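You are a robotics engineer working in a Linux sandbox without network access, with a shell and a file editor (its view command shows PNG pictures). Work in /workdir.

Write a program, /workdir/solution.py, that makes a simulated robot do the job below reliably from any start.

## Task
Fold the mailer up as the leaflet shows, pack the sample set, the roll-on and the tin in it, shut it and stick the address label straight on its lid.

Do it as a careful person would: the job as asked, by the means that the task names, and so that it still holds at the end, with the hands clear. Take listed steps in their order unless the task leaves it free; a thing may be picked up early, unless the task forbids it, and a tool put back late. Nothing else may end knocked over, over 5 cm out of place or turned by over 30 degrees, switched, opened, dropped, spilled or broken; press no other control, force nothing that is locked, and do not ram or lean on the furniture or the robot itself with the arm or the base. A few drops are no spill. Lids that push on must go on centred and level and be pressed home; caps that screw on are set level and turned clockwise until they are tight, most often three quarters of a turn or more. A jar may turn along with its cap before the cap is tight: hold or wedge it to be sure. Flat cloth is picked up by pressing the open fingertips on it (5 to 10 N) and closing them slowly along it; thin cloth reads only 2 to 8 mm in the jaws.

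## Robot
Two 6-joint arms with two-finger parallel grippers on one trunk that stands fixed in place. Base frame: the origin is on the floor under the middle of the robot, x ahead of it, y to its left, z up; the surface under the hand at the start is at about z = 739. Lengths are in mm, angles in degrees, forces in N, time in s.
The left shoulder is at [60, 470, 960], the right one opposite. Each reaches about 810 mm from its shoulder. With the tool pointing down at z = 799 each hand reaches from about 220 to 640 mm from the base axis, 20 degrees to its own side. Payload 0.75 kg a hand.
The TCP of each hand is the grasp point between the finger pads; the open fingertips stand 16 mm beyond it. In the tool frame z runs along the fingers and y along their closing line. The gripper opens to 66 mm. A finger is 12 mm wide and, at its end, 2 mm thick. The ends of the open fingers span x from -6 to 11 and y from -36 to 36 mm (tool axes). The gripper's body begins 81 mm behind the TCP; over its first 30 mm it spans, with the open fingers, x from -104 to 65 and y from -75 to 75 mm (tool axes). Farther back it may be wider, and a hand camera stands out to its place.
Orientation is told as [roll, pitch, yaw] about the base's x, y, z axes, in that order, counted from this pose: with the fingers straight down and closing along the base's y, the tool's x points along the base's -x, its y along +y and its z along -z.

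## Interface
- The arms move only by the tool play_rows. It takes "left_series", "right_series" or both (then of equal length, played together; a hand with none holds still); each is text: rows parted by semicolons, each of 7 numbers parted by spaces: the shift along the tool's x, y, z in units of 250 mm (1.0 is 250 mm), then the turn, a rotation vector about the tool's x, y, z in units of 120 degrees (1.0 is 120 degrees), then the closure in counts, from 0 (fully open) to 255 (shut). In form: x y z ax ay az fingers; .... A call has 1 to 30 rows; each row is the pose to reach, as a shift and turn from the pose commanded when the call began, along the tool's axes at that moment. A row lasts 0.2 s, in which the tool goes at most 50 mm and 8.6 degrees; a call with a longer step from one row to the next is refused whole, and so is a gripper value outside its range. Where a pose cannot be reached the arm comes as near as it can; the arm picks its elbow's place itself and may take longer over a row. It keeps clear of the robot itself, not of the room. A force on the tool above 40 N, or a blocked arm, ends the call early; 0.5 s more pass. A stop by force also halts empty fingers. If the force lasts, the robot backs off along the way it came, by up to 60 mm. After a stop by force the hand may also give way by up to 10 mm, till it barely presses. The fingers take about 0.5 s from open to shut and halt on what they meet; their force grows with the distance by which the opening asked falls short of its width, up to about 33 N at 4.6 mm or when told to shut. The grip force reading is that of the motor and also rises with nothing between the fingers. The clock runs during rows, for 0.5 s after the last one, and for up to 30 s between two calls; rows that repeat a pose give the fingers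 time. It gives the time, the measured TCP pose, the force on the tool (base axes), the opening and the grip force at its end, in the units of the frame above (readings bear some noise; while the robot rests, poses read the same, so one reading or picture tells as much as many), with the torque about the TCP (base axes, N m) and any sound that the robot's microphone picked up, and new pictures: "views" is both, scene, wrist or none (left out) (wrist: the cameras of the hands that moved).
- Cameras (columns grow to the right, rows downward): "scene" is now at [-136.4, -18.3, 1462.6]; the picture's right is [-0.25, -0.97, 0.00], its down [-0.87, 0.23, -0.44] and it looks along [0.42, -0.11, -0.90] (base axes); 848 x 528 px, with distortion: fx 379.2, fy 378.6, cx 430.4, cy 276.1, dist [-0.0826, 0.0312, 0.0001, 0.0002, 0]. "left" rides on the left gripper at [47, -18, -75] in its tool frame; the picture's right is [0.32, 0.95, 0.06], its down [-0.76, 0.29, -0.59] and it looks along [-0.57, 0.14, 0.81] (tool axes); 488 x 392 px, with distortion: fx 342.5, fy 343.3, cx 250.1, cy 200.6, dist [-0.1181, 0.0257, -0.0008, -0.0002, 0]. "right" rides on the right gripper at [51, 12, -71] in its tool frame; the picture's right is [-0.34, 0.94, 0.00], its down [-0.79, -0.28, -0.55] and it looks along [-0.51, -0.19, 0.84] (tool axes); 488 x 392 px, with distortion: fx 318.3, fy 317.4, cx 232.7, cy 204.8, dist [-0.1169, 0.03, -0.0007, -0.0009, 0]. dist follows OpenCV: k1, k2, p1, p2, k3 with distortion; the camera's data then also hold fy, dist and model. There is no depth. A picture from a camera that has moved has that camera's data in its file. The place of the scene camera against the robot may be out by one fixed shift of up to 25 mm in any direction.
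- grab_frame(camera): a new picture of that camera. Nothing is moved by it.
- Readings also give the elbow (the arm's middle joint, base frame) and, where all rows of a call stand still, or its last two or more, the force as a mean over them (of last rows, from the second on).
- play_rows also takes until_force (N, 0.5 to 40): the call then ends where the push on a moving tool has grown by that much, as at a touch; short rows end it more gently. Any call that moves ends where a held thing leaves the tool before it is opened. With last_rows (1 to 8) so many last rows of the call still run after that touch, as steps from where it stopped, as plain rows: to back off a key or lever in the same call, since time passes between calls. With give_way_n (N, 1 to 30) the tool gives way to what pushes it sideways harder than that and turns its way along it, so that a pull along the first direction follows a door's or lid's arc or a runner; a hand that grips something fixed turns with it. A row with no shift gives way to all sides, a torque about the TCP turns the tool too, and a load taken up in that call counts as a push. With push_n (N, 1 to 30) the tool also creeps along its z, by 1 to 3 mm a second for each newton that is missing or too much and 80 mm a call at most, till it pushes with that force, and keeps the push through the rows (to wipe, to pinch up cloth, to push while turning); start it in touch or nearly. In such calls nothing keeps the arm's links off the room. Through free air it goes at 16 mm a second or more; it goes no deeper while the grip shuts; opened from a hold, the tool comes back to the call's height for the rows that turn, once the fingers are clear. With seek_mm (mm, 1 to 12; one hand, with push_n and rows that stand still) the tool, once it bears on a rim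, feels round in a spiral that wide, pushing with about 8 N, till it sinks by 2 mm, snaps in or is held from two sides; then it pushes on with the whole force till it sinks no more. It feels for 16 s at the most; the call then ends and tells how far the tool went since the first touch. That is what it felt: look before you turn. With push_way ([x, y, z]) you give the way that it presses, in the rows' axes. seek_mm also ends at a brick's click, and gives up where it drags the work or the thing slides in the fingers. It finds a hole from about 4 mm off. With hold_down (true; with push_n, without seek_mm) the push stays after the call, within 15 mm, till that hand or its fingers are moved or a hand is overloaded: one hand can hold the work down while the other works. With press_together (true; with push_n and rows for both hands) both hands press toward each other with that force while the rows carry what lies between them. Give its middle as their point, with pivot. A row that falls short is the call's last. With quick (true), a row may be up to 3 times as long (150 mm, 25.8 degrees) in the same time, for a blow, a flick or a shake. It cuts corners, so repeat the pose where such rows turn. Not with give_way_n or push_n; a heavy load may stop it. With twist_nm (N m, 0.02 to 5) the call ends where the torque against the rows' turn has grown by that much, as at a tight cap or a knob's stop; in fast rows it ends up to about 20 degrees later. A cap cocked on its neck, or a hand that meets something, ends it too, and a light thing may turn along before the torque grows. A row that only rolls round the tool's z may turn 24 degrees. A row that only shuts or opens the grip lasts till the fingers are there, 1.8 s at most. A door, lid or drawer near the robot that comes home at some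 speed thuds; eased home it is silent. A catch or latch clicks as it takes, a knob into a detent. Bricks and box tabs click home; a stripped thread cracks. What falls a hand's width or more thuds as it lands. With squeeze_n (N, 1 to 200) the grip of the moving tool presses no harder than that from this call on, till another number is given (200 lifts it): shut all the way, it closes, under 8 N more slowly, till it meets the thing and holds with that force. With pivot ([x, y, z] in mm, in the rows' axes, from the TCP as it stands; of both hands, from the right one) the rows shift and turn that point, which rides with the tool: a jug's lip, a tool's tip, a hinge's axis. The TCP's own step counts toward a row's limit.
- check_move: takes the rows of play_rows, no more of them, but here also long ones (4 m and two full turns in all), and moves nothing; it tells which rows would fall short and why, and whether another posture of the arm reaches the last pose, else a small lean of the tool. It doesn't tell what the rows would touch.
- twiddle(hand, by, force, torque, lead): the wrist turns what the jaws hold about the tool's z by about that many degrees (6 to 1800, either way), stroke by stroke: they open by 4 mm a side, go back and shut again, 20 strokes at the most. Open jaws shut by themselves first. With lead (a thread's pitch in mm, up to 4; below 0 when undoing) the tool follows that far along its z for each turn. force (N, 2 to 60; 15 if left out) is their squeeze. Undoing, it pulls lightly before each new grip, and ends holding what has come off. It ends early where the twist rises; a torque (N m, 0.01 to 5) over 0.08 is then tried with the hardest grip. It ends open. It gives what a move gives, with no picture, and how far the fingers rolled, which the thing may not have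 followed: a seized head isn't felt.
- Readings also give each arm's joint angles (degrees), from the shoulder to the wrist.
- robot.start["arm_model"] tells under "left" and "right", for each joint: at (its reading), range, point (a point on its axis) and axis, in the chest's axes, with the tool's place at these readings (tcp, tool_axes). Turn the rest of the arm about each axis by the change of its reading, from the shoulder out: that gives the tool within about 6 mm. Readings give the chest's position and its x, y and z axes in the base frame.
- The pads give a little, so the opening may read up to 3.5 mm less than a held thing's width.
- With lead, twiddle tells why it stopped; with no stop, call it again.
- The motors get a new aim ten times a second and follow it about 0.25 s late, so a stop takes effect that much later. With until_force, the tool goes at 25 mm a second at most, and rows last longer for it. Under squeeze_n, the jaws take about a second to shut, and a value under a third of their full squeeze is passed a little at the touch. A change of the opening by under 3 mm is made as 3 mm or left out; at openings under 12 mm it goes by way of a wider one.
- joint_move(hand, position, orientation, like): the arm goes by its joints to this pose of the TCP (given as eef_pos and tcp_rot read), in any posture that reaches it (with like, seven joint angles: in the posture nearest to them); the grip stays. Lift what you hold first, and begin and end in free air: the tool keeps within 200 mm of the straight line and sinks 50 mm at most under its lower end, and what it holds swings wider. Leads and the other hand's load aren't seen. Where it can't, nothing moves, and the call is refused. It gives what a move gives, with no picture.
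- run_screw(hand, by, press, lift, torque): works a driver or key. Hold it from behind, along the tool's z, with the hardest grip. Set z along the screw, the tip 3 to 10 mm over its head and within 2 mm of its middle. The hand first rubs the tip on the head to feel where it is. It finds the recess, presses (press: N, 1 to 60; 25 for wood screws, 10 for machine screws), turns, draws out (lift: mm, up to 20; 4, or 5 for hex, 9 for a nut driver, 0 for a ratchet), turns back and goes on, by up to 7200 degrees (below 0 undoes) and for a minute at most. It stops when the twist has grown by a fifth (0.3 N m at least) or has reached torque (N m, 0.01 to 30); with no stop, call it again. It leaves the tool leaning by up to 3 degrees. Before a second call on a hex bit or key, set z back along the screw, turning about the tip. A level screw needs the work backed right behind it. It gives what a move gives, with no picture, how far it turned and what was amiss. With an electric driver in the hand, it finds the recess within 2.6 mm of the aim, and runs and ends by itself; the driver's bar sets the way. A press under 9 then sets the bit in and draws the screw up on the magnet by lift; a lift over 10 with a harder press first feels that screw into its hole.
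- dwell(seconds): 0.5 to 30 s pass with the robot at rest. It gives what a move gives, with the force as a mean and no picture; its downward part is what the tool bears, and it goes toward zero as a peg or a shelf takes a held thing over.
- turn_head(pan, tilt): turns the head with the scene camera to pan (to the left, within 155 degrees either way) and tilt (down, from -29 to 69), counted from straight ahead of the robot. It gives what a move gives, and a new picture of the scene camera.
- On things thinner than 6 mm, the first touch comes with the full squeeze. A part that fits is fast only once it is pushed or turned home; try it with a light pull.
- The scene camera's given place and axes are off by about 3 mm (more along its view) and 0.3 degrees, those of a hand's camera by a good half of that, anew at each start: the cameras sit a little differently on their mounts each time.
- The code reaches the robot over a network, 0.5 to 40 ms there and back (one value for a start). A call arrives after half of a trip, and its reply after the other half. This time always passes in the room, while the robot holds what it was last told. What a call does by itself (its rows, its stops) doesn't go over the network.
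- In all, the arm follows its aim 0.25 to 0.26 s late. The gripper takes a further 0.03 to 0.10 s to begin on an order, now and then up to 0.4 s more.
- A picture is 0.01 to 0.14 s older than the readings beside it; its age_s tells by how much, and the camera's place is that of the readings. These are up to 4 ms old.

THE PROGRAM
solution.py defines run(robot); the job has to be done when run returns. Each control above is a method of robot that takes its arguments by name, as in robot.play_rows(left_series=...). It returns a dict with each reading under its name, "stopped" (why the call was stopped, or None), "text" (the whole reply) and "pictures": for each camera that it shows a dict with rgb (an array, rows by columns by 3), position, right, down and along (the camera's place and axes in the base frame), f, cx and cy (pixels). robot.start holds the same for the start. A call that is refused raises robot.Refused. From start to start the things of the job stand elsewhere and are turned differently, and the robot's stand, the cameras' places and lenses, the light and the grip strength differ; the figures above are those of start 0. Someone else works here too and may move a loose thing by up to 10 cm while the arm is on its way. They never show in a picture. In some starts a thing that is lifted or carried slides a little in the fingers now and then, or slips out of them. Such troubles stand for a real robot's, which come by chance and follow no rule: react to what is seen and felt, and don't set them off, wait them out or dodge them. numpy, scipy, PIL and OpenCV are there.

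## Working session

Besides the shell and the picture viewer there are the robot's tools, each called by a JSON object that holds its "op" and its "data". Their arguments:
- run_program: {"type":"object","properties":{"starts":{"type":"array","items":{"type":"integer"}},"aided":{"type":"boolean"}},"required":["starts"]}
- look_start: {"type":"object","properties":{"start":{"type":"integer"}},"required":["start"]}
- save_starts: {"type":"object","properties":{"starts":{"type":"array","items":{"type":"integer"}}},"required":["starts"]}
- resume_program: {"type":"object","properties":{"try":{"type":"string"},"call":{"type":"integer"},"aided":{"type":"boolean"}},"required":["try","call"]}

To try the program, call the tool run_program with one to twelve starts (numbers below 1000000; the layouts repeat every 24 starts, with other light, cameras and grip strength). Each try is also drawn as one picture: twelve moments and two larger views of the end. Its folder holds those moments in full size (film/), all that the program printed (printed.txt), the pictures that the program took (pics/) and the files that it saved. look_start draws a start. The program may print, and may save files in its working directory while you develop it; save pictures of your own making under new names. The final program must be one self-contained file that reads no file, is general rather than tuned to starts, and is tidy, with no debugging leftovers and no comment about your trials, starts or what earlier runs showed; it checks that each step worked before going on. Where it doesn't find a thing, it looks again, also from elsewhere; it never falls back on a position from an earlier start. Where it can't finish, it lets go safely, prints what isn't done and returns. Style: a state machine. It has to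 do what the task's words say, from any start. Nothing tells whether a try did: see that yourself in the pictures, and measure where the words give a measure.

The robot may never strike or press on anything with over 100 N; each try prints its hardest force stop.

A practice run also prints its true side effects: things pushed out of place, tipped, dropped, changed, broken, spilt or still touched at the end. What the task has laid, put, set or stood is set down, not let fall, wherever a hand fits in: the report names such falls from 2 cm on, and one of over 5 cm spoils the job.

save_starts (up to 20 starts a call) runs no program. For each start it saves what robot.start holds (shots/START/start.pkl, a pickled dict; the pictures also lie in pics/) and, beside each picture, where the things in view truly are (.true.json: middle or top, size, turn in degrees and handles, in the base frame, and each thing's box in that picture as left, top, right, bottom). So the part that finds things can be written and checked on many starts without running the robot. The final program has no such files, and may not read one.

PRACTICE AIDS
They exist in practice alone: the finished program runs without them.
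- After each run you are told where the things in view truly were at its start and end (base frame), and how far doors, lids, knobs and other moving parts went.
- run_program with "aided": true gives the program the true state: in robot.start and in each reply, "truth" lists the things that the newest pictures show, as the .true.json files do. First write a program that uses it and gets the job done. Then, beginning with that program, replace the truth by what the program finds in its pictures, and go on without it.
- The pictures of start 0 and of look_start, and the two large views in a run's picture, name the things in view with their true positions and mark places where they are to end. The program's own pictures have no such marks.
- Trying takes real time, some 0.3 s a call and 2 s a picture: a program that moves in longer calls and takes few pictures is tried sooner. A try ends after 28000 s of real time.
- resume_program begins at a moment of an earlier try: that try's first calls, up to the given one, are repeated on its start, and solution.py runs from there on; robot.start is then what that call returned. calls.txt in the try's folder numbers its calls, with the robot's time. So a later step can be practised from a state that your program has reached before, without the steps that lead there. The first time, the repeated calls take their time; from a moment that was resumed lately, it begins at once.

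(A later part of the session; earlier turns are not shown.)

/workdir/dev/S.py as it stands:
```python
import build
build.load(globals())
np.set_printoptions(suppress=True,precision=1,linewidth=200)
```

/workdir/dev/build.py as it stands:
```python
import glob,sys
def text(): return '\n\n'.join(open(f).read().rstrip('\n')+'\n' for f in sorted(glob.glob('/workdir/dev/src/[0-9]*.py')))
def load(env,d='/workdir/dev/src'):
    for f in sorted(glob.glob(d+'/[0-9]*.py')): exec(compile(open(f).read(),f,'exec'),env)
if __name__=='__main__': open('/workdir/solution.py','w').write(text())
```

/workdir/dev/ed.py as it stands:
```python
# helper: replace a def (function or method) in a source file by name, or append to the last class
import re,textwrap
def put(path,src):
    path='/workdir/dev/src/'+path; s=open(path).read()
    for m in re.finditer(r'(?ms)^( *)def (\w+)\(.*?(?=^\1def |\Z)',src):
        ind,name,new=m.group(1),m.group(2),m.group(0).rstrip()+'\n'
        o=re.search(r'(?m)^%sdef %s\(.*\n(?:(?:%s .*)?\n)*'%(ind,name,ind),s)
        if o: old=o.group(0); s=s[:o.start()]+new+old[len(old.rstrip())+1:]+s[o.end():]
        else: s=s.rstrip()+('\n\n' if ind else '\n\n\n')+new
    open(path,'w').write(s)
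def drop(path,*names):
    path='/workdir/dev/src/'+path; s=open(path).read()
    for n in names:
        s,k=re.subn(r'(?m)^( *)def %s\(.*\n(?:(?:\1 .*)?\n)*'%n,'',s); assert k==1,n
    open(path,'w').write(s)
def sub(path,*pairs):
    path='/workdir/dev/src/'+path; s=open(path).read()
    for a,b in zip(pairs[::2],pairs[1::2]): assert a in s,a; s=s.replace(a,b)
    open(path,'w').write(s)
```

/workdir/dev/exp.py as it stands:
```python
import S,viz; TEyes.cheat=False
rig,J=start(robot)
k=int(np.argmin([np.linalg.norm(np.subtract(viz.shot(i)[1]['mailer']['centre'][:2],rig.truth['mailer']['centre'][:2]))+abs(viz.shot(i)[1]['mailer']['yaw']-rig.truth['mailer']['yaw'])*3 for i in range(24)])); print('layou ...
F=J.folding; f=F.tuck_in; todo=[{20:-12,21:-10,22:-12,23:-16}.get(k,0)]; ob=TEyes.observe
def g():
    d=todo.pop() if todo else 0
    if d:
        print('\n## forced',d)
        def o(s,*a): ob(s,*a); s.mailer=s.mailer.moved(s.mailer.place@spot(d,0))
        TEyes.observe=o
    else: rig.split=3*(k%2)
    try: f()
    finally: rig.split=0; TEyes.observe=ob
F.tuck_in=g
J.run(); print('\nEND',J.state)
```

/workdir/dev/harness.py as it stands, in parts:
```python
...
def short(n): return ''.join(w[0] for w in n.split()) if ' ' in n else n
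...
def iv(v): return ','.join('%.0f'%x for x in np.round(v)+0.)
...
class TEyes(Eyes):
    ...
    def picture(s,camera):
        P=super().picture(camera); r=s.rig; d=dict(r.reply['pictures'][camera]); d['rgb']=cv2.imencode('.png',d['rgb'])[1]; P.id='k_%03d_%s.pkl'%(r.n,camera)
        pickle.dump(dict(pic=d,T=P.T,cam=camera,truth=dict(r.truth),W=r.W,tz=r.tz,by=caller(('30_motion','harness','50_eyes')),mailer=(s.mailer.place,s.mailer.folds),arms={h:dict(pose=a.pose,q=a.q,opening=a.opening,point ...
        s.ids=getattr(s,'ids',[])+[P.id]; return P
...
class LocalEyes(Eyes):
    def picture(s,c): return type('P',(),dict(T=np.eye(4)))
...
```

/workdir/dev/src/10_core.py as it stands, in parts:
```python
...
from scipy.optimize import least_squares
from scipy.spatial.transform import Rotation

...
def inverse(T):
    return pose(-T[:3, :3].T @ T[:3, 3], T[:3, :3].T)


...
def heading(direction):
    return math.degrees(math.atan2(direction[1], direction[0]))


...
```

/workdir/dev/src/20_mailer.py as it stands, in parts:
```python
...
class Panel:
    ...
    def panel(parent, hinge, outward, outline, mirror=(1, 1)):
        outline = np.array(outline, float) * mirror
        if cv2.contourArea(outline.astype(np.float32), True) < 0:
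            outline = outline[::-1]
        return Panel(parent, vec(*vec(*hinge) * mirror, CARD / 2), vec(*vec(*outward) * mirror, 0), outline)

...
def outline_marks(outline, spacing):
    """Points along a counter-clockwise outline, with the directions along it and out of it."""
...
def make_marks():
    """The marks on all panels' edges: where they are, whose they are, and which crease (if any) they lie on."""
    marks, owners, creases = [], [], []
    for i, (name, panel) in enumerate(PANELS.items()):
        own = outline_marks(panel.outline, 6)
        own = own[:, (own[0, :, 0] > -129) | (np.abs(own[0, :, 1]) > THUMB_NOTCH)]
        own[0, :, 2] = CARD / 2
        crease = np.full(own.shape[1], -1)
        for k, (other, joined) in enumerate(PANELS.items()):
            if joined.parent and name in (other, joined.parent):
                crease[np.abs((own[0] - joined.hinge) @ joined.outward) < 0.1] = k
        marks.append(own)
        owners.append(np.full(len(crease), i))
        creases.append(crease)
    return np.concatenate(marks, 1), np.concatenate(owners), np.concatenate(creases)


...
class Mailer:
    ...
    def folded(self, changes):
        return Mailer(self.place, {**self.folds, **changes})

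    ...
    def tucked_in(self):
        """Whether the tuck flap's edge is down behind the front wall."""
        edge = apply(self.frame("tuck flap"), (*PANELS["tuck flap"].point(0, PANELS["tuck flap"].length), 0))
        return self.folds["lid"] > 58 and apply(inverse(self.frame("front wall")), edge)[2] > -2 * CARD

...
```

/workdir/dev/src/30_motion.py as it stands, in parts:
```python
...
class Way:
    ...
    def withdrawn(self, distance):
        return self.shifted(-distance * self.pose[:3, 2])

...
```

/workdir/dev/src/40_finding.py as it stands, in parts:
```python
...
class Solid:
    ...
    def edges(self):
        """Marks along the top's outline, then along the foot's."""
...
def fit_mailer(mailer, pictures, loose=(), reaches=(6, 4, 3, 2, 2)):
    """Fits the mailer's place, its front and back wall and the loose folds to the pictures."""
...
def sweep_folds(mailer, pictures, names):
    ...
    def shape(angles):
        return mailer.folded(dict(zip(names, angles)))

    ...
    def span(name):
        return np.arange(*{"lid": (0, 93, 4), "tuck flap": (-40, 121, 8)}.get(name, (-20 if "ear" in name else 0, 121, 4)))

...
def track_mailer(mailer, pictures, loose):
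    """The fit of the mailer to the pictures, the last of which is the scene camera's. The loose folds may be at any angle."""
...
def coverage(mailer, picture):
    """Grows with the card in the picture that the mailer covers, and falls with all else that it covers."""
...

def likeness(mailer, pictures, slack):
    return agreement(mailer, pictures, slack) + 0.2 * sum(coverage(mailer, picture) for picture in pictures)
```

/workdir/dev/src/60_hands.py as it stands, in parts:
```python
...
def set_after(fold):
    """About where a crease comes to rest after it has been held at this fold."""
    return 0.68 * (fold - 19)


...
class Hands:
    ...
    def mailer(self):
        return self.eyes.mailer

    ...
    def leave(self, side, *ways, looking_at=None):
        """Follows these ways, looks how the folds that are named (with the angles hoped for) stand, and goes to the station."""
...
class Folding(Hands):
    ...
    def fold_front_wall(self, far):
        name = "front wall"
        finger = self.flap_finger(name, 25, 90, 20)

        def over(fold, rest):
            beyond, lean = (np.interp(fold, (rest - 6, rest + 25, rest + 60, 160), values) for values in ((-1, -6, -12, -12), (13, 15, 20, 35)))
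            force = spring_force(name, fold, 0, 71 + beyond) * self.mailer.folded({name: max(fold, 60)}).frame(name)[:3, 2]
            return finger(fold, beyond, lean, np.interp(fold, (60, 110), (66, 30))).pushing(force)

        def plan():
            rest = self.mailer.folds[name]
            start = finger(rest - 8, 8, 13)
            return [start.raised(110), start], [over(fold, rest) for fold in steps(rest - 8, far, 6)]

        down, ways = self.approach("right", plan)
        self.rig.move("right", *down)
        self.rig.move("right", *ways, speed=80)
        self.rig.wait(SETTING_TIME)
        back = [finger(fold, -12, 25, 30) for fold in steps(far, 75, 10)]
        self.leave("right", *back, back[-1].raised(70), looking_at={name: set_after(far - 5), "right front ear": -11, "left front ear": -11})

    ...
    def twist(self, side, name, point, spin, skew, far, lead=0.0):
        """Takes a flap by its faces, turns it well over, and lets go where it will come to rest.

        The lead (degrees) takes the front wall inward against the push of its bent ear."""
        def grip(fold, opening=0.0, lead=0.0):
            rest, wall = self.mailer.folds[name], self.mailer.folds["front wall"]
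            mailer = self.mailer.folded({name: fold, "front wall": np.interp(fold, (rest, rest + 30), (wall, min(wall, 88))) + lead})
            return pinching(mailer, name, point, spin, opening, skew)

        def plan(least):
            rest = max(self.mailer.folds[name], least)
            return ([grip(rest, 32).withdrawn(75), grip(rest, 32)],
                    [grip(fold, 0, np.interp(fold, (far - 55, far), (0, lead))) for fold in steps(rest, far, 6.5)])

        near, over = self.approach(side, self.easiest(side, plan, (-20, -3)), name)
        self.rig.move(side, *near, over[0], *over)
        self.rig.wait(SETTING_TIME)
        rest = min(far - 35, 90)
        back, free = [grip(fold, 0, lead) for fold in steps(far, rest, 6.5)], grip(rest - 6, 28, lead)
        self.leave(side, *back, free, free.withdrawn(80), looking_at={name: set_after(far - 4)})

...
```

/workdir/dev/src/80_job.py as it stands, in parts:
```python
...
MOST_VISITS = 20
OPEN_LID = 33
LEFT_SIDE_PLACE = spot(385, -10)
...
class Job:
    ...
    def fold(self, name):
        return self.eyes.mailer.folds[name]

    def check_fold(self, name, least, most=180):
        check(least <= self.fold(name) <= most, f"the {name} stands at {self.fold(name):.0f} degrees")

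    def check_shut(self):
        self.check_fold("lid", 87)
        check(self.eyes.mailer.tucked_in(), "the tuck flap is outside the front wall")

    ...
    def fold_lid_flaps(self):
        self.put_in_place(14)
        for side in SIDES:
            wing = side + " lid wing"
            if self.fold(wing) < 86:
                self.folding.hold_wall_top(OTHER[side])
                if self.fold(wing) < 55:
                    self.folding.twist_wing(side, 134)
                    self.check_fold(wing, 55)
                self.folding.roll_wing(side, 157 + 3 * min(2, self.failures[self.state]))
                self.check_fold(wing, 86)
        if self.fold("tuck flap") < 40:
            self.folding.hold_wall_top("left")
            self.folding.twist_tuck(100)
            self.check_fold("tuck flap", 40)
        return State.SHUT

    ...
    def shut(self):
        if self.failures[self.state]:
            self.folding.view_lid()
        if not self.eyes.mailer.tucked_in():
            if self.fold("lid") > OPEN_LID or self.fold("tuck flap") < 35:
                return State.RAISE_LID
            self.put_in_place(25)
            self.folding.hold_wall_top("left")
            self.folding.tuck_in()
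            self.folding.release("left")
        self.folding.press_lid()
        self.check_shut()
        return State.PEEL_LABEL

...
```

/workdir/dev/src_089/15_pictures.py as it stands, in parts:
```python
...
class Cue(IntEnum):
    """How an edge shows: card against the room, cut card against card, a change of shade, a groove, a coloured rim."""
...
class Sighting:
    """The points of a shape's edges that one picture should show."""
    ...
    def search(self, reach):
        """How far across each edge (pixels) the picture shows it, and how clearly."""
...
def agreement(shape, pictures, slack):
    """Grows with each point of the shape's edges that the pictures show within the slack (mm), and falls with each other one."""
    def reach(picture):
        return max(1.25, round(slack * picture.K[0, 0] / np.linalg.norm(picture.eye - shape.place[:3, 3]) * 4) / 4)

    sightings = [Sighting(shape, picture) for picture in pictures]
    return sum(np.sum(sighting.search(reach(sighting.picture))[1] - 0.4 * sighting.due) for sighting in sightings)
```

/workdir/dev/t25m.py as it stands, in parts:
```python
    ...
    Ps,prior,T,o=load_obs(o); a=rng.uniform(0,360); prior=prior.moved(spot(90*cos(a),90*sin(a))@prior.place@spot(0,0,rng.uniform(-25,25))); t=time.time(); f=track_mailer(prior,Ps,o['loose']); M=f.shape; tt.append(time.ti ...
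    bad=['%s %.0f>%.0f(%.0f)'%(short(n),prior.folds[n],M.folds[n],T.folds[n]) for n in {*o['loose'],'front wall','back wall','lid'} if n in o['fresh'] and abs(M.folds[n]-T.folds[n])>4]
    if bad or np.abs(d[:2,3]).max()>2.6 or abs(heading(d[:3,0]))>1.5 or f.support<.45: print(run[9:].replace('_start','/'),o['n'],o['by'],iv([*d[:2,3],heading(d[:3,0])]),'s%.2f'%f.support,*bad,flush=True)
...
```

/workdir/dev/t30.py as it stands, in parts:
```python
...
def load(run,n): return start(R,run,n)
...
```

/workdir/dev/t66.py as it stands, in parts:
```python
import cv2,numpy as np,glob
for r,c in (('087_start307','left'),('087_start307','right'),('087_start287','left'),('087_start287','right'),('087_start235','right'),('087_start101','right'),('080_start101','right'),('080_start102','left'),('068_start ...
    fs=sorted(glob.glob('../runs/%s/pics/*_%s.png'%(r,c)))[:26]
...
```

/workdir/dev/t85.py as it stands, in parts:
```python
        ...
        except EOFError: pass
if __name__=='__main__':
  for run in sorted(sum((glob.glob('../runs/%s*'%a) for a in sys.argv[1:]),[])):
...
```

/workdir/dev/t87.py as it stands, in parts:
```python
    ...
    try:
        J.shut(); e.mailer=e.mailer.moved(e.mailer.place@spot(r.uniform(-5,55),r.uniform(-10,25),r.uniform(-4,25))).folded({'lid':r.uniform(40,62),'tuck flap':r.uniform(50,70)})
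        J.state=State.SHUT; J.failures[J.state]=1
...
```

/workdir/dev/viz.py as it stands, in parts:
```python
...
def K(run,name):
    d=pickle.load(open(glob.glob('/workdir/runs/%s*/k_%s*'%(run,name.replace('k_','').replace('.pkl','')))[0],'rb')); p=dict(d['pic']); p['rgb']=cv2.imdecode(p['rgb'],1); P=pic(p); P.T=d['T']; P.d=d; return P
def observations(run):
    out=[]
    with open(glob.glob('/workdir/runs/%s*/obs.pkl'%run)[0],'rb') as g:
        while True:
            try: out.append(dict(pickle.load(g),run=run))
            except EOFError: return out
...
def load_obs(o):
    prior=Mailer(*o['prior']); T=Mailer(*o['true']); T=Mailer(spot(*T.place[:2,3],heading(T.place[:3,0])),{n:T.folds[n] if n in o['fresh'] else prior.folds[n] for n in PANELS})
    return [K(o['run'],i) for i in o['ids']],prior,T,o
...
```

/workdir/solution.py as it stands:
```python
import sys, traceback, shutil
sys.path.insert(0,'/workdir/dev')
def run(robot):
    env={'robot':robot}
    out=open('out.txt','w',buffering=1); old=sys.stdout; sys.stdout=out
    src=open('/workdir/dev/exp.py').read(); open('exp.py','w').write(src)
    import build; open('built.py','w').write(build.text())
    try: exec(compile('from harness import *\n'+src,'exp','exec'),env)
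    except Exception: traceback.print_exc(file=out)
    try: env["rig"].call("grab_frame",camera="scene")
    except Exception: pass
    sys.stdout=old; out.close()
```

View /workdir/pics/m.png

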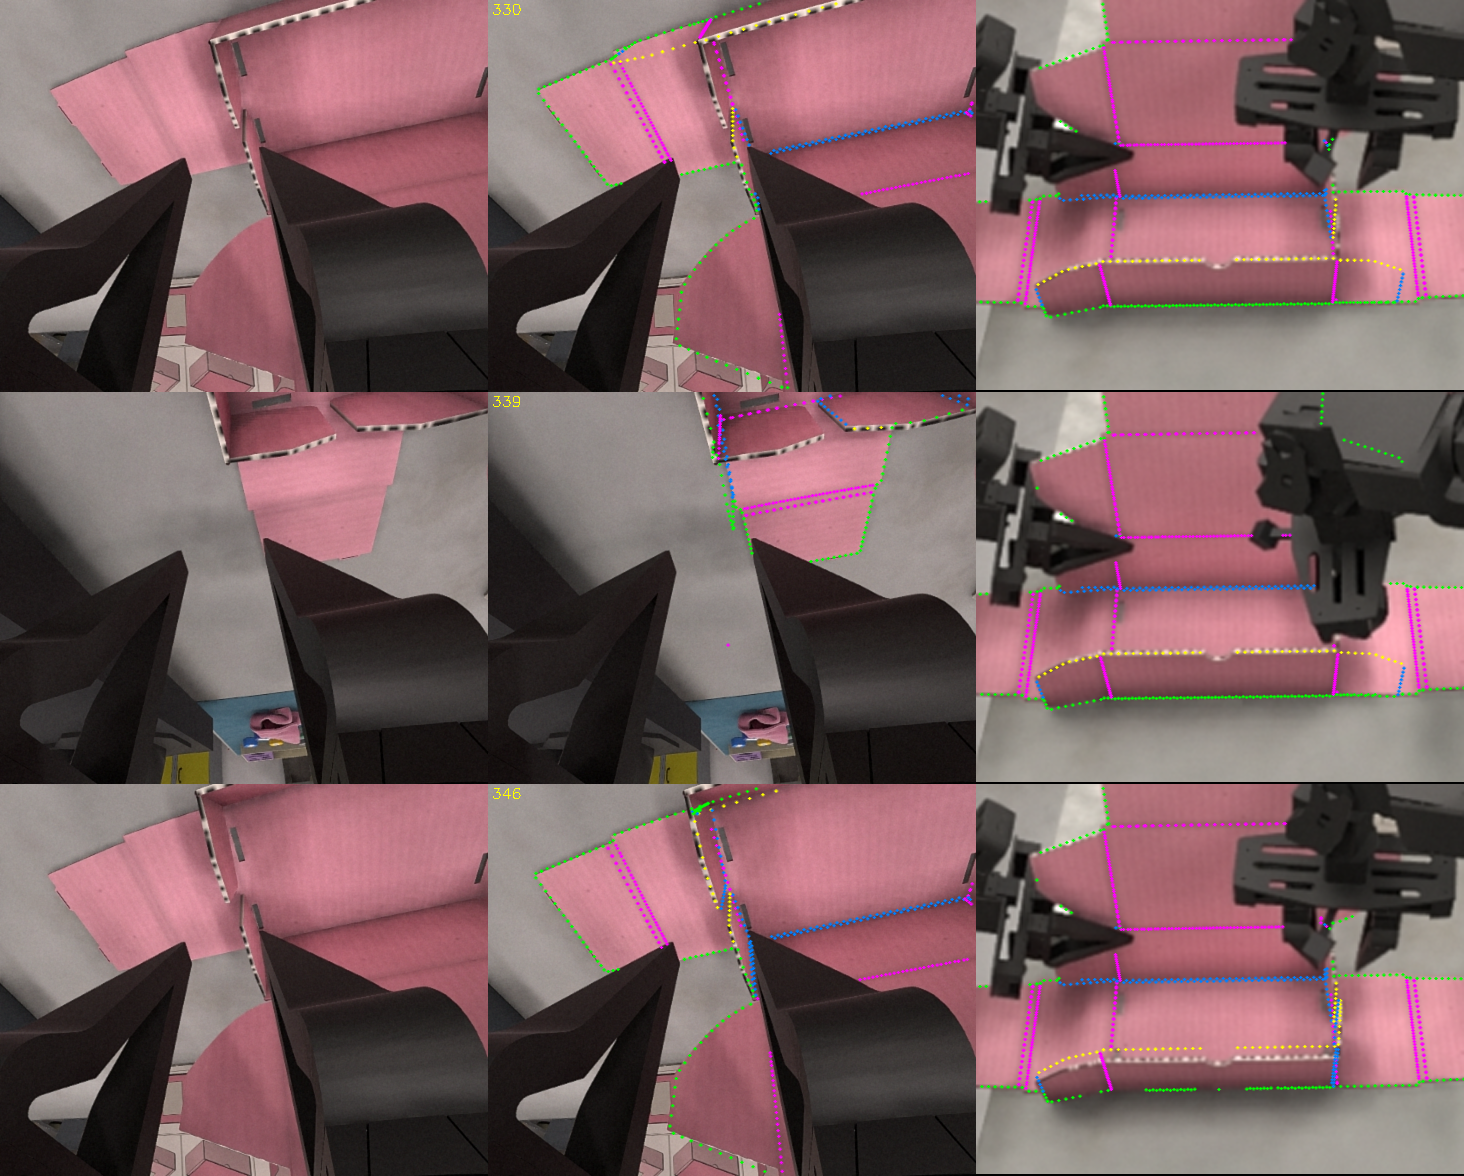

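```bash
cd /workdir/dev; cat src/15_pictures.py; sed -n '/^def fit_mailer/,/^def sweep/p' src/40_finding.py; ls -d ../runs/*/obs.pkl | wc -l;  ls -d ../runs/*/obs.pkl | cut -d/ -f3 | tr '\n' ' '
```

```text
# ---------------------------------------------------------------- pictures

WHITE = 261


def colour_layers(rgb):
    """Red, green and blue without the camera's colour cast, and how near (0 to 1) each is to being overexposed."""
    rgb = cv2.GaussianBlur(np.float32(rgb), (0, 0), 0.7) + 8
    clipped, redness = rgb > WHITE - 3, np.log(rgb[..., 0] / rgb[..., 1])
    dull = (np.abs(redness) < 0.25) & ~clipped.any(2)
    grey = rgb[dull & (np.abs(redness - np.percentile(redness[dull], 20)) < 0.13)]
    cast = np.median(grey / grey[:, 1:2], 0)
    rgb, ceiling = rgb / cast, WHITE / cast[:2].max()
    rgb = np.minimum(np.where(clipped, np.maximum(rgb, rgb[..., 1:2]), rgb), ceiling)
    return rgb, np.maximum(1 + (rgb - ceiling) / 25, 0)


class Picture:
    """One camera picture with its lens, its place and the maps in which edges are looked for."""

    def __init__(self, data):
        self.K = np.array([[data["f"], 0, data["cx"]], [0, data.get("fy", data["f"]), data["cy"]], [0, 0, 1.0]])
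        self.dist = np.array(data.get("dist", np.zeros(5)), float)
        axes = np.column_stack([data["right"], data["down"], data["along"]])
        self.T = pose(data["position"], Rotation.from_matrix(axes).as_matrix())
        rgb, glare = colour_layers(data["rgb"])
        overexposure = np.interp(glare[..., 0].mean(), (0.1, 0.25), (0, 1))
        red, green, blue = cv2.split(np.float32(rgb + 50 * overexposure * glare))
        grey, redness = rgb.mean(2), (rgb + 50 * glare) @ np.float32((1, -1, 0))
        self.white = glare.min(2) > 0.7
        self.blind = cv2.erode(np.uint8(self.white), np.ones((5, 5)))
        self.light = (red + green + blue) / 3
        self.level = cv2.GaussianBlur(grey, (0, 0), 3) + 10
        self.pink = redness + overexposure * (30 * glare[..., 0] + 40 * glare.min(2))
        self.green = np.maximum(green - (red + blue) / 2, 0)
        self.pale = self.green + grey / 2
        self.paper = cv2.morphologyEx(np.minimum.reduce([red, green, blue]), cv2.MORPH_CLOSE, np.ones((7, 7)))
        self.card = redness > np.maximum(0.13 * grey, 13)
        self.votes = np.where(self.card, 1.0, self.white - 1.0)
        dim = (grey < 0.52 * np.percentile(grey, 80)) & ~self.card
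        self.dark = cv2.morphologyEx(np.uint8(dim), cv2.MORPH_OPEN, np.ones((4, 4)))
        spread = cv2.morphologyEx(rgb, cv2.MORPH_GRADIENT, np.ones((3, 3))).max(2)
        self.busy = spread > 0.14 * self.level
        self.blocked = cv2.dilate(self.dark, np.ones((5, 5)))

    @property
    def eye(self):
        return self.T[:3, 3]

    def project(self, points):
        p = apply(inverse(self.T), points)
        z = np.maximum(p[..., 2], 1.0)
        x, y = p[..., 0] / z, p[..., 1] / z
        k1, k2, p1, p2, _ = self.dist
        r2 = np.minimum(x * x + y * y, 3.0)
        g = 1 + k1 * r2 + k2 * r2 * r2
        xd = x * g + 2 * p1 * x * y + p2 * (r2 + 2 * x * x)
        yd = y * g + p1 * (r2 + 2 * y * y) + 2 * p2 * x * y
        return np.stack([self.K[0, 0] * xd + self.K[0, 2], self.K[1, 1] * yd + self.K[1, 2]], -1)

    def rays(self, px):
        """The sight lines through these pixels, in the camera's axes."""
        return np.insert(cv2.undistortPoints(np.float64(px)[:, None], self.K, self.dist)[:, 0], 2, 1, 1)

    def holds(self, px, margin=1):
        h, w = self.light.shape
        return (px[..., 0] >= margin) & (px[..., 0] <= w - 1 - margin) & (px[..., 1] >= margin) & (px[..., 1] <= h - 1 - margin)

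    def at(self, layer, px):
        return map_coordinates(layer, [px[..., 1], px[..., 0]], np.float32, order=1, mode="nearest")

    def response(self, cue, px, outward):
        """How well the picture shows an edge of this kind at these pixels; a clear one gives 1 or more."""
        def step(layer):
            return self.at(layer, px - outward) - self.at(layer, px + outward)

        def groove(layer):
            near_bank, near, far, far_bank = (self.at(layer, px + shift * outward) for shift in (-2.5, -0.4, 0.4, 2.5))
            return np.minimum(near_bank, far_bank) - (near + far) / 2

        measures = {
            Cue.CARD: lambda: step(self.pink) / 0.10,
            Cue.CUT: lambda: groove(self.pink) / 0.06,
            Cue.SHADE: lambda: np.abs(step(self.light)) / 0.14,
            Cue.CREASE: lambda: groove(self.light) / 0.04,
            Cue.GREEN: lambda: step(self.green) / 0.10,
            Cue.PALE: lambda: step(self.pale) / 0.10,
            Cue.BRIGHT: lambda: step(self.light) / 0.14,
            Cue.PAPER: lambda: step(self.paper) / 0.14,
            Cue.DARK: lambda: -step(self.light) / 0.30,
        }
        return measures[cue]() / self.at(self.level, px) * self.holds(px, 3)


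class Cue(IntEnum):
    """How an edge shows: card against the room, cut card against card, a change of shade, a groove, a coloured rim."""

    HIDDEN, CARD, CUT, SHADE, CREASE, GREEN, PALE, BRIGHT, PAPER, DARK = range(10)


class Sighting:
    """The points of a shape's edges that one picture should show."""

    def __init__(self, shape, picture):
        self.picture = picture
        points, along, outward = shape.edges()
        offsets, cues = shape.seen_in(picture)
        px = picture.project(points + offsets)
        self.shown = (cues != Cue.HIDDEN) & picture.holds(px, 3)
        self.offsets, self.cues, self.px = offsets[self.shown], cues[self.shown], px[self.shown]
        points = (points + offsets)[self.shown]
        normals = (picture.project(points + along[self.shown]) - self.px)[:, ::-1] * (1, -1)
        sense = np.sum((picture.project(points + outward[self.shown]) - self.px) * normals, 1, keepdims=True)
        length = np.linalg.norm(normals, axis=1, keepdims=True) + 1e-9
        self.normals = np.where(sense < 0, -normals, normals) / length
        self.due = 1 - 0.85 * picture.at(picture.blind, self.px)
        self.widths = np.where(np.isin(self.cues, (Cue.CREASE, Cue.CUT))[:, None], np.maximum(1, 1.4 * np.abs(sense) / length), 1)

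    def search(self, reach):
        """How far across each edge (pixels) the picture shows it, and how clearly."""
        shifts = np.arange(-reach, reach + 0.1, 0.25)
        responses = np.zeros((len(self.px), len(shifts)))
        for cue in set(self.cues):
            these = self.cues == cue
            normals = self.normals[these, None]
            responses[these] = self.picture.response(cue, self.px[these, None] + normals * shifts[:, None], normals * self.widths[these, None])
        best = responses.argmax(1)
        return shifts[best], np.clip(responses.max(1), 0, 1) * np.where((best == 0) | (best == len(shifts) - 1), 0.3, 1)

    def shifts(self, shape):
        """How far across each edge (pixels) a changed shape has it."""
        return np.sum((self.picture.project(shape.edges()[0][self.shown] + self.offsets) - self.px) * self.normals, 1)


@dataclass
class Fit:
    shape: object
    values: np.ndarray
    information: np.ndarray
    support: float


def fit_edges(build, spread, pictures, reaches=(6, 4, 3, 2, 2)):
    """Finds the values, each about 0 within its spread, for which the shape that they build matches the pictures."""
    spread = np.asarray(spread, float)
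    values = np.zeros(len(spread))
    for reach in reaches:
        sightings = [Sighting(build(values), picture) for picture in pictures]
        found, clear = np.hstack([sighting.search(reach) for sighting in sightings])
        varied = [build(values + 0.1 * step) for step in np.eye(len(spread))]
        slopes = np.column_stack([np.concatenate([sighting.shifts(shape) for sighting in sightings]) / 0.1 for shape in varied])
        change = np.zeros(len(spread))
        for _ in range(6):
            weights = 0.5 * clear ** 2 / (1 + ((found - slopes @ change) / (reach / 4)) ** 2)
            information = slopes.T @ (slopes * weights[:, None])
            change = np.linalg.solve(information + np.diag(spread ** -2), slopes.T @ (weights * found) - values / spread ** 2)
        values = values + change
    due = sum(np.sum(sighting.due) for sighting in sightings)
    return Fit(build(values), values, information, float(np.sum(clear * (np.abs(found - slopes @ change) < 1.2)) / (due + 1)))


def agreement(shape, pictures, slack):
    """Grows with each point of the shape's edges that the pictures show within the slack (mm), and falls with each other one."""
    def reach(picture):
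        return max(1.25, round(slack * picture.K[0, 0] / np.linalg.norm(picture.eye - shape.place[:3, 3]) * 4) / 4)

    sightings = [Sighting(shape, picture) for picture in pictures]
    return sum(np.sum(sighting.search(reach(sighting.picture))[1] - 0.4 * sighting.due) for sighting in sightings)
def fit_mailer(mailer, pictures, loose=(), reaches=(6, 4, 3, 2, 2)):
    """Fits the mailer's place, its front and back wall and the loose folds to the pictures."""
    names = list({"front wall": 0, "back wall": 0, "lid": 0, **dict.fromkeys(loose)})

    def build(change):
        return mailer.moved(mailer.place @ spot(*change[:3])).folded({name: mailer.folds[name] + more for name, more in zip(names, change[3:])})

    return fit_edges(build, [8, 8, 4] + [6 if name in loose else 1.5 for name in names], pictures, reaches)


def sweep_folds(mailer, pictures, names):
127
053_start0 053_start2 053_start7 054_start0 054_start2 054_start7 054_start9 057_start7 058_start1 058_start3 058_start4 058_start5 058_start8 059_start0 059_start1 059_start2 059_start3 059_start5 059_start6 060_start1 061_start1 061_start2 061_start3 061_start6 062_start0 062_start10 062_start11 062_start4 062_start5 062_start7 062_start8 062_start9 063_start24 063_start25 063_start26 063_start27 063_start29 063_start30 063_start4 063_start9 064_start31 064_start32 064_start33 064_start34 064_start35 064_start48 064_start49 064_start54 065_start35 065_start50 065_start51 065_start52 065_start53 065_start55 065_start56 065_start57 065_start58 065_start59 066_start35 066_start48 066_start49 066_start51 066_start54 066_start59 070_start12 070_start16 070_start17 070_start22 071_start12 071_start16 071_start17 072_start12 072_start13 072_start15 072_start22 073_start12 073_start14 073_start17 073_start19 073_start22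 073_start74 074_start15 074_start17 075_start13 075_start14 075_start18 075_start19 075_start2 075_start9 077_start19 077_start43 079_start84 079_start86 079_start88 079_start90 079_start94 079_start95 088_start101 088_start102 088_start226 088_start235 088_start244 088_start287 088_start291 091_start125 091_start132 091_start133 091_start134 091_start135 091_start136 091_start137 091_start138 092_start132 092_start133 092_start134 092_start135 092_start138 092_start139 093_start140 093_start141 093_start142 093_start143 093_start145 094_start140 094_start141 094_start142 094_start143 
```

```bash
cd /workdir/dev
cat > t88.py <<'E'
# per-angle cue statistics of fold sweeps
from viz import *
import sys
part=int(sys.argv[1]); out=[]
runs=sorted(glob.glob('../runs/07*_start*')+glob.glob('../runs/08*_start*')+glob.glob('../runs/09*_start*'))[::-1][part::2]
def stats(M,P):
    g=Sighting(M,P); dist=np.linalg.norm(P.eye-M.place[:3,3]); reach=max(1.25,round(1.5*P.K[0,0]/dist*4)/4)
    c=g.search(reach)[1] if len(g.px) else np.zeros(0)
    r=6*P.K[0,0]/np.linalg.norm(M.edges()[0][g.shown]-P.eye,axis=1)
    d=g.px[:,None]-g.px; w=1/np.maximum(0,1-np.linalg.norm(d,axis=2)/r[:,None]).sum(1)
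    return [[[x[g.cues==k].sum() for k in range(1,5)] for x in (c*v,g.due*v)] for v in (1,w)],coverage(M,P)
for run in runs:
  try: O=observations(run[8:])
  except IndexError: continue
  for o in O:
    if not o['true'] or not o['loose'] or o['true'][0][2,2]<.99 or o['true'][0][2,3]>8: continue
    try: Ps,prior,T,o=load_obs(o)
    except IndexError: continue
    M=fit_mailer(T,Ps,(),(4,2)).shape
    for name in set(o['loose'])&set(o['fresh']):
        if name=='tuck flap' and T.folds['lid']>80: continue
        t=M.folds[name]; A=[t-2,t,t+2]+[a for a in range(-20 if 'ear' in name else 0,93 if name=='lid' else 121,4) if abs(a-t)>12]
        S=[[stats(M.folded({name:a}),P) for P in Ps] for a in A]
        out.append(dict(run=run[8:],n=o['n'],by=o['by'],name=name,prior=prior.folds[name],A=np.array(A),S=np.array([[s for s,_ in x] for x in S]),C=np.array([[c for _,c in x] for x in S])))
  pickle.dump(out,open('sweep_%d.pkl'%part,'wb')); print(run,len(out),flush=True)
E
export OMP_NUM_THREADS=1 OPENBLAS_NUM_THREADS=1; python3 t88.py 0 > t88_0.out 2>&1 & python3 t88.py 1 > t88_1.out 2>&1; wait; tail -n 2 t88_?.out
```

```text
Still running in the background as job /tmp/bash_jobs.1000/2755069c2c4d (pid 27663).
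```

```bash
cd /workdir/dev; tail -qn 1 t88_?.out; cat > t89.py <<'E'
import pickle,numpy as np,sys
from scipy.optimize import minimize
D=sum((pickle.load(open('sweep_%d.pkl'%i,'rb')) for i in (0,1)),[])
D=[d for d in D if d['S'].shape[1]==2 and 'top' not in d['name'] and d['run'][4:]!='start307']
for d in D: d['s']=d['S'].sum(1); d['c']=d['C'].sum(1)
def margins(v,g,p,c):
    out=[]
    for d in D:
        s=d['s'][:,v,0]@g-d['s'][:,v,1]@(g*p)+c*d['c']; k=3+s[3:].argmax(); out.append((s[:3].max()-s[k],d['A'][k]))
    return np.array(out)
def rep(t,*a,n=8):
    m=margins(*a); print(t,len(m),'neg',(m[:,0]<0).sum(),'<4',(m[:,0]<4).sum(),'<8',(m[:,0]<8).sum(),np.percentile(m[:,0],(1,5,25,50)).round(1))
    for i in np.argsort(m[:,0])[:n]: d=D[i]; print('   ',d['run'],d['n'],d['by'],d['name'],'true %.0f prior %.0f rival %.0f margin %.1f'%(d['A'][1],d['prior'],m[i,1],m[i,0]))
one=np.ones(4)
if __name__=='__main__':
  rep('old',0,one,.4*one,.2,n=14); rep('weighted',1,one,.4*one,.2,n=14)
  for v in (0,1):
    for g,p in (((1,2,1,1),(.4,.4,.4,.4)),((1,2,1,1),(.4,.5,.4,.4)),((1,2,1,1),(.6,.55,.4,.4)),((1,2,.7,.7),(.7,.6,.4,.4)),((1,3,1,1),(.6,.5,.4,.4))): rep(str((v,g,p)),v,np.array(g),np.array(p),.2,n=0)
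E
python3 t89.py
```

```text
../runs/070_start16 897
../runs/070_start12 836
old 1551 neg 18 <4 39 <8 67 [-1.2  8.3 21.2 32.6]
    094_start142 647 press_lid:532 tuck flap true 58 prior 89 rival 108 margin -12.0
    091_start132 779 raise_lid:398 left lid wing true 92 prior 90 rival 12 margin -7.9
    088_start244 208 lift_back_wall:223 left back ear true 28 prior 27 rival 12 margin -7.8
    091_start134 684 raise_lid:398 left lid wing true 92 prior 90 rival 20 margin -7.5
    073_start74 233 lift_back_wall:219 left back ear true 28 prior 27 rival 12 margin -6.8
    075_start13 191 lift_back_wall:219 left back ear true 28 prior 27 rival -12 margin -3.8
    088_start226 192 lift_back_wall:223 left back ear true 28 prior 27 rival 12 margin -3.5
    088_start244 607 twist:373 tuck flap true 58 prior 52 rival 44 margin -3.5
    091_start135 215 lift_back_wall:223 left back ear true 28 prior 27 rival 12 margin -3.2
    093_start142 758 press_lid:517 tuck flap true -39 prior 89 rival 120 margin -3.1
    075_start9 602 twist:368 tuck flap true 58 prior 52 rival 40 margin -3.0
    073_start12 306 lift_back_wall:219 left back ear true 27 prior 27 rival 12 margin -2.9
    088_start291 215 lift_back_wall:223 left back ear true 28 prior 27 rival 16 margin -2.8
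    091_start137 236 lift_front_wall:248 front wall true 29 prior 27 rival 16 margin -2.5
weighted 1551 neg 7 <4 21 <8 127 [ 2.7  6.8 15.2 23.7]
    094_start142 647 press_lid:532 tuck flap true 58 prior 89 rival 108 margin -9.0
    093_start142 758 press_lid:517 tuck flap true -39 prior 89 rival 120 margin -7.5
    094_start142 691 raise_lid:405 tuck flap true 57 prior 56 rival 116 margin -7.2
    094_start142 729 view_lid:504 tuck flap true 56 prior 58 rival 92 margin -7.0
    073_start74 233 lift_back_wall:219 left back ear true 28 prior 27 rival 12 margin -3.2
    091_start132 779 raise_lid:398 left lid wing true 92 prior 90 rival 20 margin -0.2
    091_start134 684 raise_lid:398 left lid wing true 92 prior 90 rival 16 margin -0.2
    094_start142 629 twist:384 tuck flap true 58 prior 52 rival 44 margin 0.2
    091_start134 684 raise_lid:398 right lid wing true 94 prior 90 rival 112 margin 0.3
    079_start94 210 lift_back_wall:219 left back ear true 28 prior 27 rival 16 margin 0.9
    091_start132 773 raise_lid:394 tuck flap true 72 prior 79 rival 92 margin 1.0
    075_start13 191 lift_back_wall:219 left back ear true 28 prior 27 rival -12 margin 1.8
    088_start226 192 lift_back_wall:223 left back ear true 28 prior 27 rival 12 margin 2.1
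    091_start138 198 lift_back_wall:223 left back ear true 28 prior 27 rival 12 margin 2.3
(0, (1, 2, 1, 1), (0.4, 0.4, 0.4, 0.4)) 1551 neg 15 <4 27 <8 40 [ 0.5 12.6 25.1 37.6]
(0, (1, 2, 1, 1), (0.4, 0.5, 0.4, 0.4)) 1551 neg 15 <4 31 <8 48 [ 0.4 12.  25.  37.4]
(0, (1, 2, 1, 1), (0.6, 0.55, 0.4, 0.4)) 1551 neg 20 <4 33 <8 53 [-2.3 10.8 24.1 36.8]
(0, (1, 2, 0.7, 0.7), (0.7, 0.6, 0.4, 0.4)) 1551 neg 16 <4 34 <8 60 [-0.1 10.  22.1 35.2]
(0, (1, 3, 1, 1), (0.6, 0.5, 0.4, 0.4)) 1551 neg 18 <4 30 <8 44 [-1.1 13.2 27.3 42.7]
(1, (1, 2, 1, 1), (0.4, 0.4, 0.4, 0.4)) 1551 neg 7 <4 16 <8 47 [ 3.7  9.1 17.2 26.7]
(1, (1, 2, 1, 1), (0.4, 0.5, 0.4, 0.4)) 1551 neg 8 <4 20 <8 58 [ 2.6  8.6 17.2 26.7]
(1, (1, 2, 1, 1), (0.6, 0.55, 0.4, 0.4)) 1551 neg 10 <4 25 <8 68 [ 1.8  8.2 16.6 27. ]
(1, (1, 2, 0.7, 0.7), (0.7, 0.6, 0.4, 0.4)) 1551 neg 14 <4 27 <8 96 [ 1.2  7.2 15.1 25.7]
(1, (1, 3, 1, 1), (0.6, 0.5, 0.4, 0.4)) 1551 neg 11 <4 22 <8 56 [ 1.9  9.2 18.6 29.6]
```

```bash
cd /workdir/dev; cat > t90.py <<'E'
from t89 import *
import t89
from collections import defaultdict
def bykind(*a):
    m=margins(*a); R=defaultdict(list)
    for d,x in zip(D,m): R[d['by'].split(':')[0]+' '+d['name'].replace('left ','').replace('right ','')+(' hi' if d['A'][1]>45 else ' lo')].append(x[0])
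    return {k:(len(v),np.percentile(v,(0,10,50)).round().astype(int)) for k,v in R.items()}
V=[(0,one,.4*one,.2),(1,one,.4*one,.2),(1,np.array((1,2,1,1)),.4*one,.2),(1,np.array((1,2,1,1)),.4*one,.1),(1,np.array((1,2,1,1)),.5*one,.2),(1,np.array((1,2,1,1)),.3*one,.2)]
B=[bykind(*v) for v in V]
for k in sorted(B[0]): print('%-32s %3d'%(k,B[0][k][0]),*['%-14s'%str(b[k][1]) for b in B])
E
python3 t90.py
```

```text
crank_back_ear back ear lo        49 [11 18 23]     [12 18 22]     [13 18 22]     [11 17 20]     [12 17 22]     [14 18 22]    
fold_front_wall front ear lo      96 [ 1  9 14]     [ 3  6 11]     [ 5  9 15]     [ 5  9 15]     [ 4  8 15]     [ 4  9 15]    
fold_front_wall front wall hi     48 [46 51 65]     [23 34 41]     [30 51 66]     [24 47 62]     [24 45 62]     [33 56 69]    
hold_back_wall back wall lo       48 [276 323 411]  [167 190 250]  [168 190 250]  [154 171 224]  [165 186 246]  [171 194 254] 
lift_back_wall back ear lo        48 [-8 -3  6]     [-3  3  9]     [-3  3  9]     [-3  1  6]     [-3  3  9]     [-3  3  9]    
lift_back_wall back wall lo       48 [164 192 229]  [125 139 161]  [127 139 162]  [105 118 140]  [121 134 157]  [132 144 165] 
lift_front_wall back wall lo      48 [108 129 169]  [ 79  90 119]  [ 79  90 119]  [ 78  88 114]  [ 78  90 119]  [ 79  91 120] 
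lift_front_wall front wall lo     48 [-3 23 31]     [ 7 18 26]     [ 7 17 26]     [ 3 14 21]     [ 6 17 26]     [ 8 18 26]    
o tuck flap hi                     7 [21 22 24]     [24 25 27]     [36 38 40]     [34 36 39]     [33 35 38]     [39 40 43]    
press_lid lid hi                  38 [ 31  85 110]  [16 39 46]     [17 35 42]     [16 31 40]     [19 39 45]     [15 31 40]    
press_lid lid lo                   9 [ 90 117 152]  [75 82 94]     [75 80 93]     [47 50 72]     [77 77 95]     [73 84 91]    
press_lid tuck flap hi            11 [-12   7  23]  [-9  8 21]     [-21   8  23]  [-24   3  20]  [-28   8  22]  [-14   8  24] 
press_lid tuck flap lo             1 [-3 -3 -3]     [-7 -7 -7]     [-17 -17 -17]  [-15 -15 -15]  [-22 -22 -22]  [-11 -11 -11] 
raise_lid lid hi                   1 [144 144 144]  [88 88 88]     [89 89 89]     [67 67 67]     [88 88 88]     [89 89 89]    
raise_lid lid lo                  10 [ 85  95 117]  [37 49 79]     [37 43 79]     [34 34 62]     [39 42 74]     [34 45 83]    
raise_lid lid wing hi              4 [-8 -8 -4]     [0 0 0]        [0 0 0]        [0 0 0]        [0 0 0]        [0 0 0]       
raise_lid tuck flap hi             4 [-2  5 24]     [-7 -5  6]     [-11  -7   6]  [-11  -8   6]  [-11  -7   6]  [-11  -7   6] 
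release back wall hi               1 [474 474 474]  [287 287 287]  [286 286 286]  [244 244 244]  [280 280 280]  [293 293 293] 
roll_in back ear hi               95 [ 7 14 20]     [ 3  9 13]     [ 5 10 14]     [ 4  9 14]     [ 6 10 15]     [ 4  9 14]    
roll_in back ear lo               97 [20 25 32]     [14 19 23]     [20 26 32]     [19 25 31]     [19 26 32]     [21 26 32]    
roll_in lid wing hi              186 [15 23 31]     [ 9 14 20]     [ 9 14 20]     [ 7 12 17]     [ 9 14 20]     [ 9 14 20]    
seat_side outer wall hi           98 [ 87  99 110]  [39 46 51]     [43 51 55]     [41 48 53]     [45 53 59]     [40 47 52]    
smooth lid hi                     40 [51 68 95]     [21 29 39]     [19 25 36]     [17 23 34]     [22 27 38]     [16 23 35]    
tuck_in tuck flap hi              40 [ 0 17 27]     [16 23 31]     [23 31 44]     [22 30 44]     [20 28 42]     [26 33 47]    
twist front ear hi                97 [ 1  7 13]     [4 6 8]        [ 7  8 12]     [ 7  8 12]     [ 6  8 13]     [ 7  9 12]    
twist front ear lo                95 [ 8 13 31]     [ 3  8 16]     [ 3 10 18]     [ 3  9 17]     [ 1  7 16]     [ 5 12 20]    
twist lid wing hi                 92 [31 42 50]     [21 26 30]     [23 28 32]     [17 21 25]     [23 29 33]     [22 27 31]    
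twist lid wing lo                 92 [17 23 36]     [16 18 24]     [16 20 26]     [14 19 24]     [15 19 25]     [16 21 27]    
twist tuck flap hi                46 [-3  4 22]     [ 0 15 21]     [ 5 23 32]     [ 7 21 33]     [ 2 19 28]     [ 8 26 35]    
twist tuck flap lo                46 [33 42 62]     [32 36 48]     [32 36 48]     [23 30 38]     [31 36 47]     [33 37 48]    
view_lid lid lo                    4 [185 189 246]  [104 107 146]  [102 107 159]  [ 81  81 124]  [100 102 149]  [104 108 163] 
view_lid tuck flap hi              4 [ 7 12 32]     [-7  0 22]     [-4  1 26]     [-6 -1 23]     [-10  -3  22]  [ 1  6 29]    
```

```bash
cd /workdir/dev; grep -n "agreement\|tucked_in\|\.due" src/*.py | cut -c1-150; cat > e_.py <<'E'
from ed import *
put('15_pictures.py','''def agreement(shape, picture, slack):
    """Grows with each point of the shape's edges that the picture shows within the slack (mm), and falls with each other one.

    Points that fall together in the picture share one vote, and cut edges, which are hard to mistake, count double."""
    sighting, focus = Sighting(shape, picture), picture.K[0, 0]
    reach = max(1.25, round(slack * focus / np.linalg.norm(picture.eye - shape.place[:3, 3]) * 4) / 4)
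    spacing = MARK_SPACING * focus / cdist(shape.edges()[0][sighting.shown], [picture.eye])
    votes = (1 + (sighting.cues == Cue.CUT)) / np.maximum(0, 1 - cdist(sighting.px, sighting.px) / spacing).sum(1)
    return votes @ (sighting.search(reach)[1] - 0.35 * sighting.due)
''')
sub('15_pictures.py','WHITE = 261\n','WHITE = 261\nMARK_SPACING = 6\n')
sub('20_mailer.py','outline_marks(panel.outline, 6)','outline_marks(panel.outline, MARK_SPACING)')
sub('10_core.py','from scipy.spatial.transform','from scipy.spatial.distance import cdist\nfrom scipy.spatial.transform')
put('40_finding.py','''def likeness(mailer, pictures, slack):
    return sum(agreement(mailer, picture, slack) + 0.2 * coverage(mailer, picture) for picture in pictures)
''')
sub('40_finding.py','(-40, 121, 8)','(-40, 81, 6)')
drop('20_mailer.py','tucked_in')
drop('80_job.py','check_shut')
sub('80_job.py','self.check_shut()','self.check_fold("lid", SHUT_LID)','OPEN_LID = 33','''# A lid that its tuck flap does not hold down springs back to less than the held angle.
OPEN_LID, HELD_LID, SHUT_LID = 33, 66, 86''','if not self.eyes.mailer.tucked_in():','if self.fold("lid") < HELD_LID:')
sub('60_hands.py','''        self.leave(side, *back, free, free.withdrawn(80), looking_at={name: set_after(far - 4)})''',
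'''        wall = {"front wall": self.mailer.folds["front wall"]} if lead else {}
        self.leave(side, *back, free, free.withdrawn(80), looking_at={**wall, name: set_after(far - 4)})''')
E
python3 e_.py; cat > t91.py <<'E'
# tracker regression on loose observations
from viz import *
from harness import short,iv
import sys,time
n=0
for run in sorted(sum((glob.glob('../runs/'+g) for g in sys.argv[1].split(',')),[]))[int(sys.argv[2])::2]:
  try: O=observations(run[8:])
  except IndexError: continue
  for o in O:
    if not o['true'] or o['true'][0][2,2]<.99 or o['true'][0][2,3]>8 or not o['loose'] or len(o['ids'])<2 and 'lid' in o['loose']: continue
    Ps,prior,T,o=load_obs(o); L=o['loose']
    if 'lid' in L: L=tuple(k for k in ('lid','tuck flap') if k in L)
    if L==('right front ear',) and prior.folds[L[0]]>60: L=('front wall',)+L
    f=track_mailer(prior,Ps,L); M=f.shape; d=inverse(T.place)@M.place; n+=1
    bad=['%s %.0f>%.0f(%.0f)'%(short(k),prior.folds[k],M.folds[k],T.folds[k]) for k in {*L,'front wall','back wall','lid'} if k in o['fresh'] and abs(M.folds[k]-T.folds[k])>(3.5 if k=='front wall' and k in L or k=='lid' and T.folds[k]>85 else 8) and 'top' not in k]
    if bad or np.abs(d[:2,3]).max()>3.5 or abs(heading(d[:3,0]))>2: print(run[9:].replace('_start','/'),o['n'],o['by'],iv([*d[:2,3],heading(d[:3,0])]),'s%.2f'%f.support,*bad,flush=True)
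print(n)
E
export OMP_NUM_THREADS=1 OPENBLAS_NUM_THREADS=1; for i in 0 1; do python3 t91.py "088*,09[34]*" $i > t91_$i.out 2>&1 & done; wait; cat t91_?.out
```

```text
src/15_pictures.py:116:        self.due = 1 - 0.85 * picture.at(picture.blind, self.px)
src/15_pictures.py:158:    due = sum(np.sum(sighting.due) for sighting in sightings)
src/15_pictures.py:162:def agreement(shape, pictures, slack):
src/15_pictures.py:168:    return sum(np.sum(sighting.search(reach(sighting.picture))[1] - 0.4 * sighting.due) for sighting in sightings)
src/20_mailer.py:129:    def tucked_in(self):
src/40_finding.py:321:    return agreement(mailer, pictures, slack) + 0.2 * sum(coverage(mailer, picture) for picture in pictures)
src/80_job.py:59:        check(self.eyes.mailer.tucked_in(), "the tuck flap is outside the front wall")
src/80_job.py:260:        if not self.eyes.mailer.tucked_in():
Still running in the background as job /tmp/bash_jobs.1000/fa5ce15ee4d7 (pid 27896).
```

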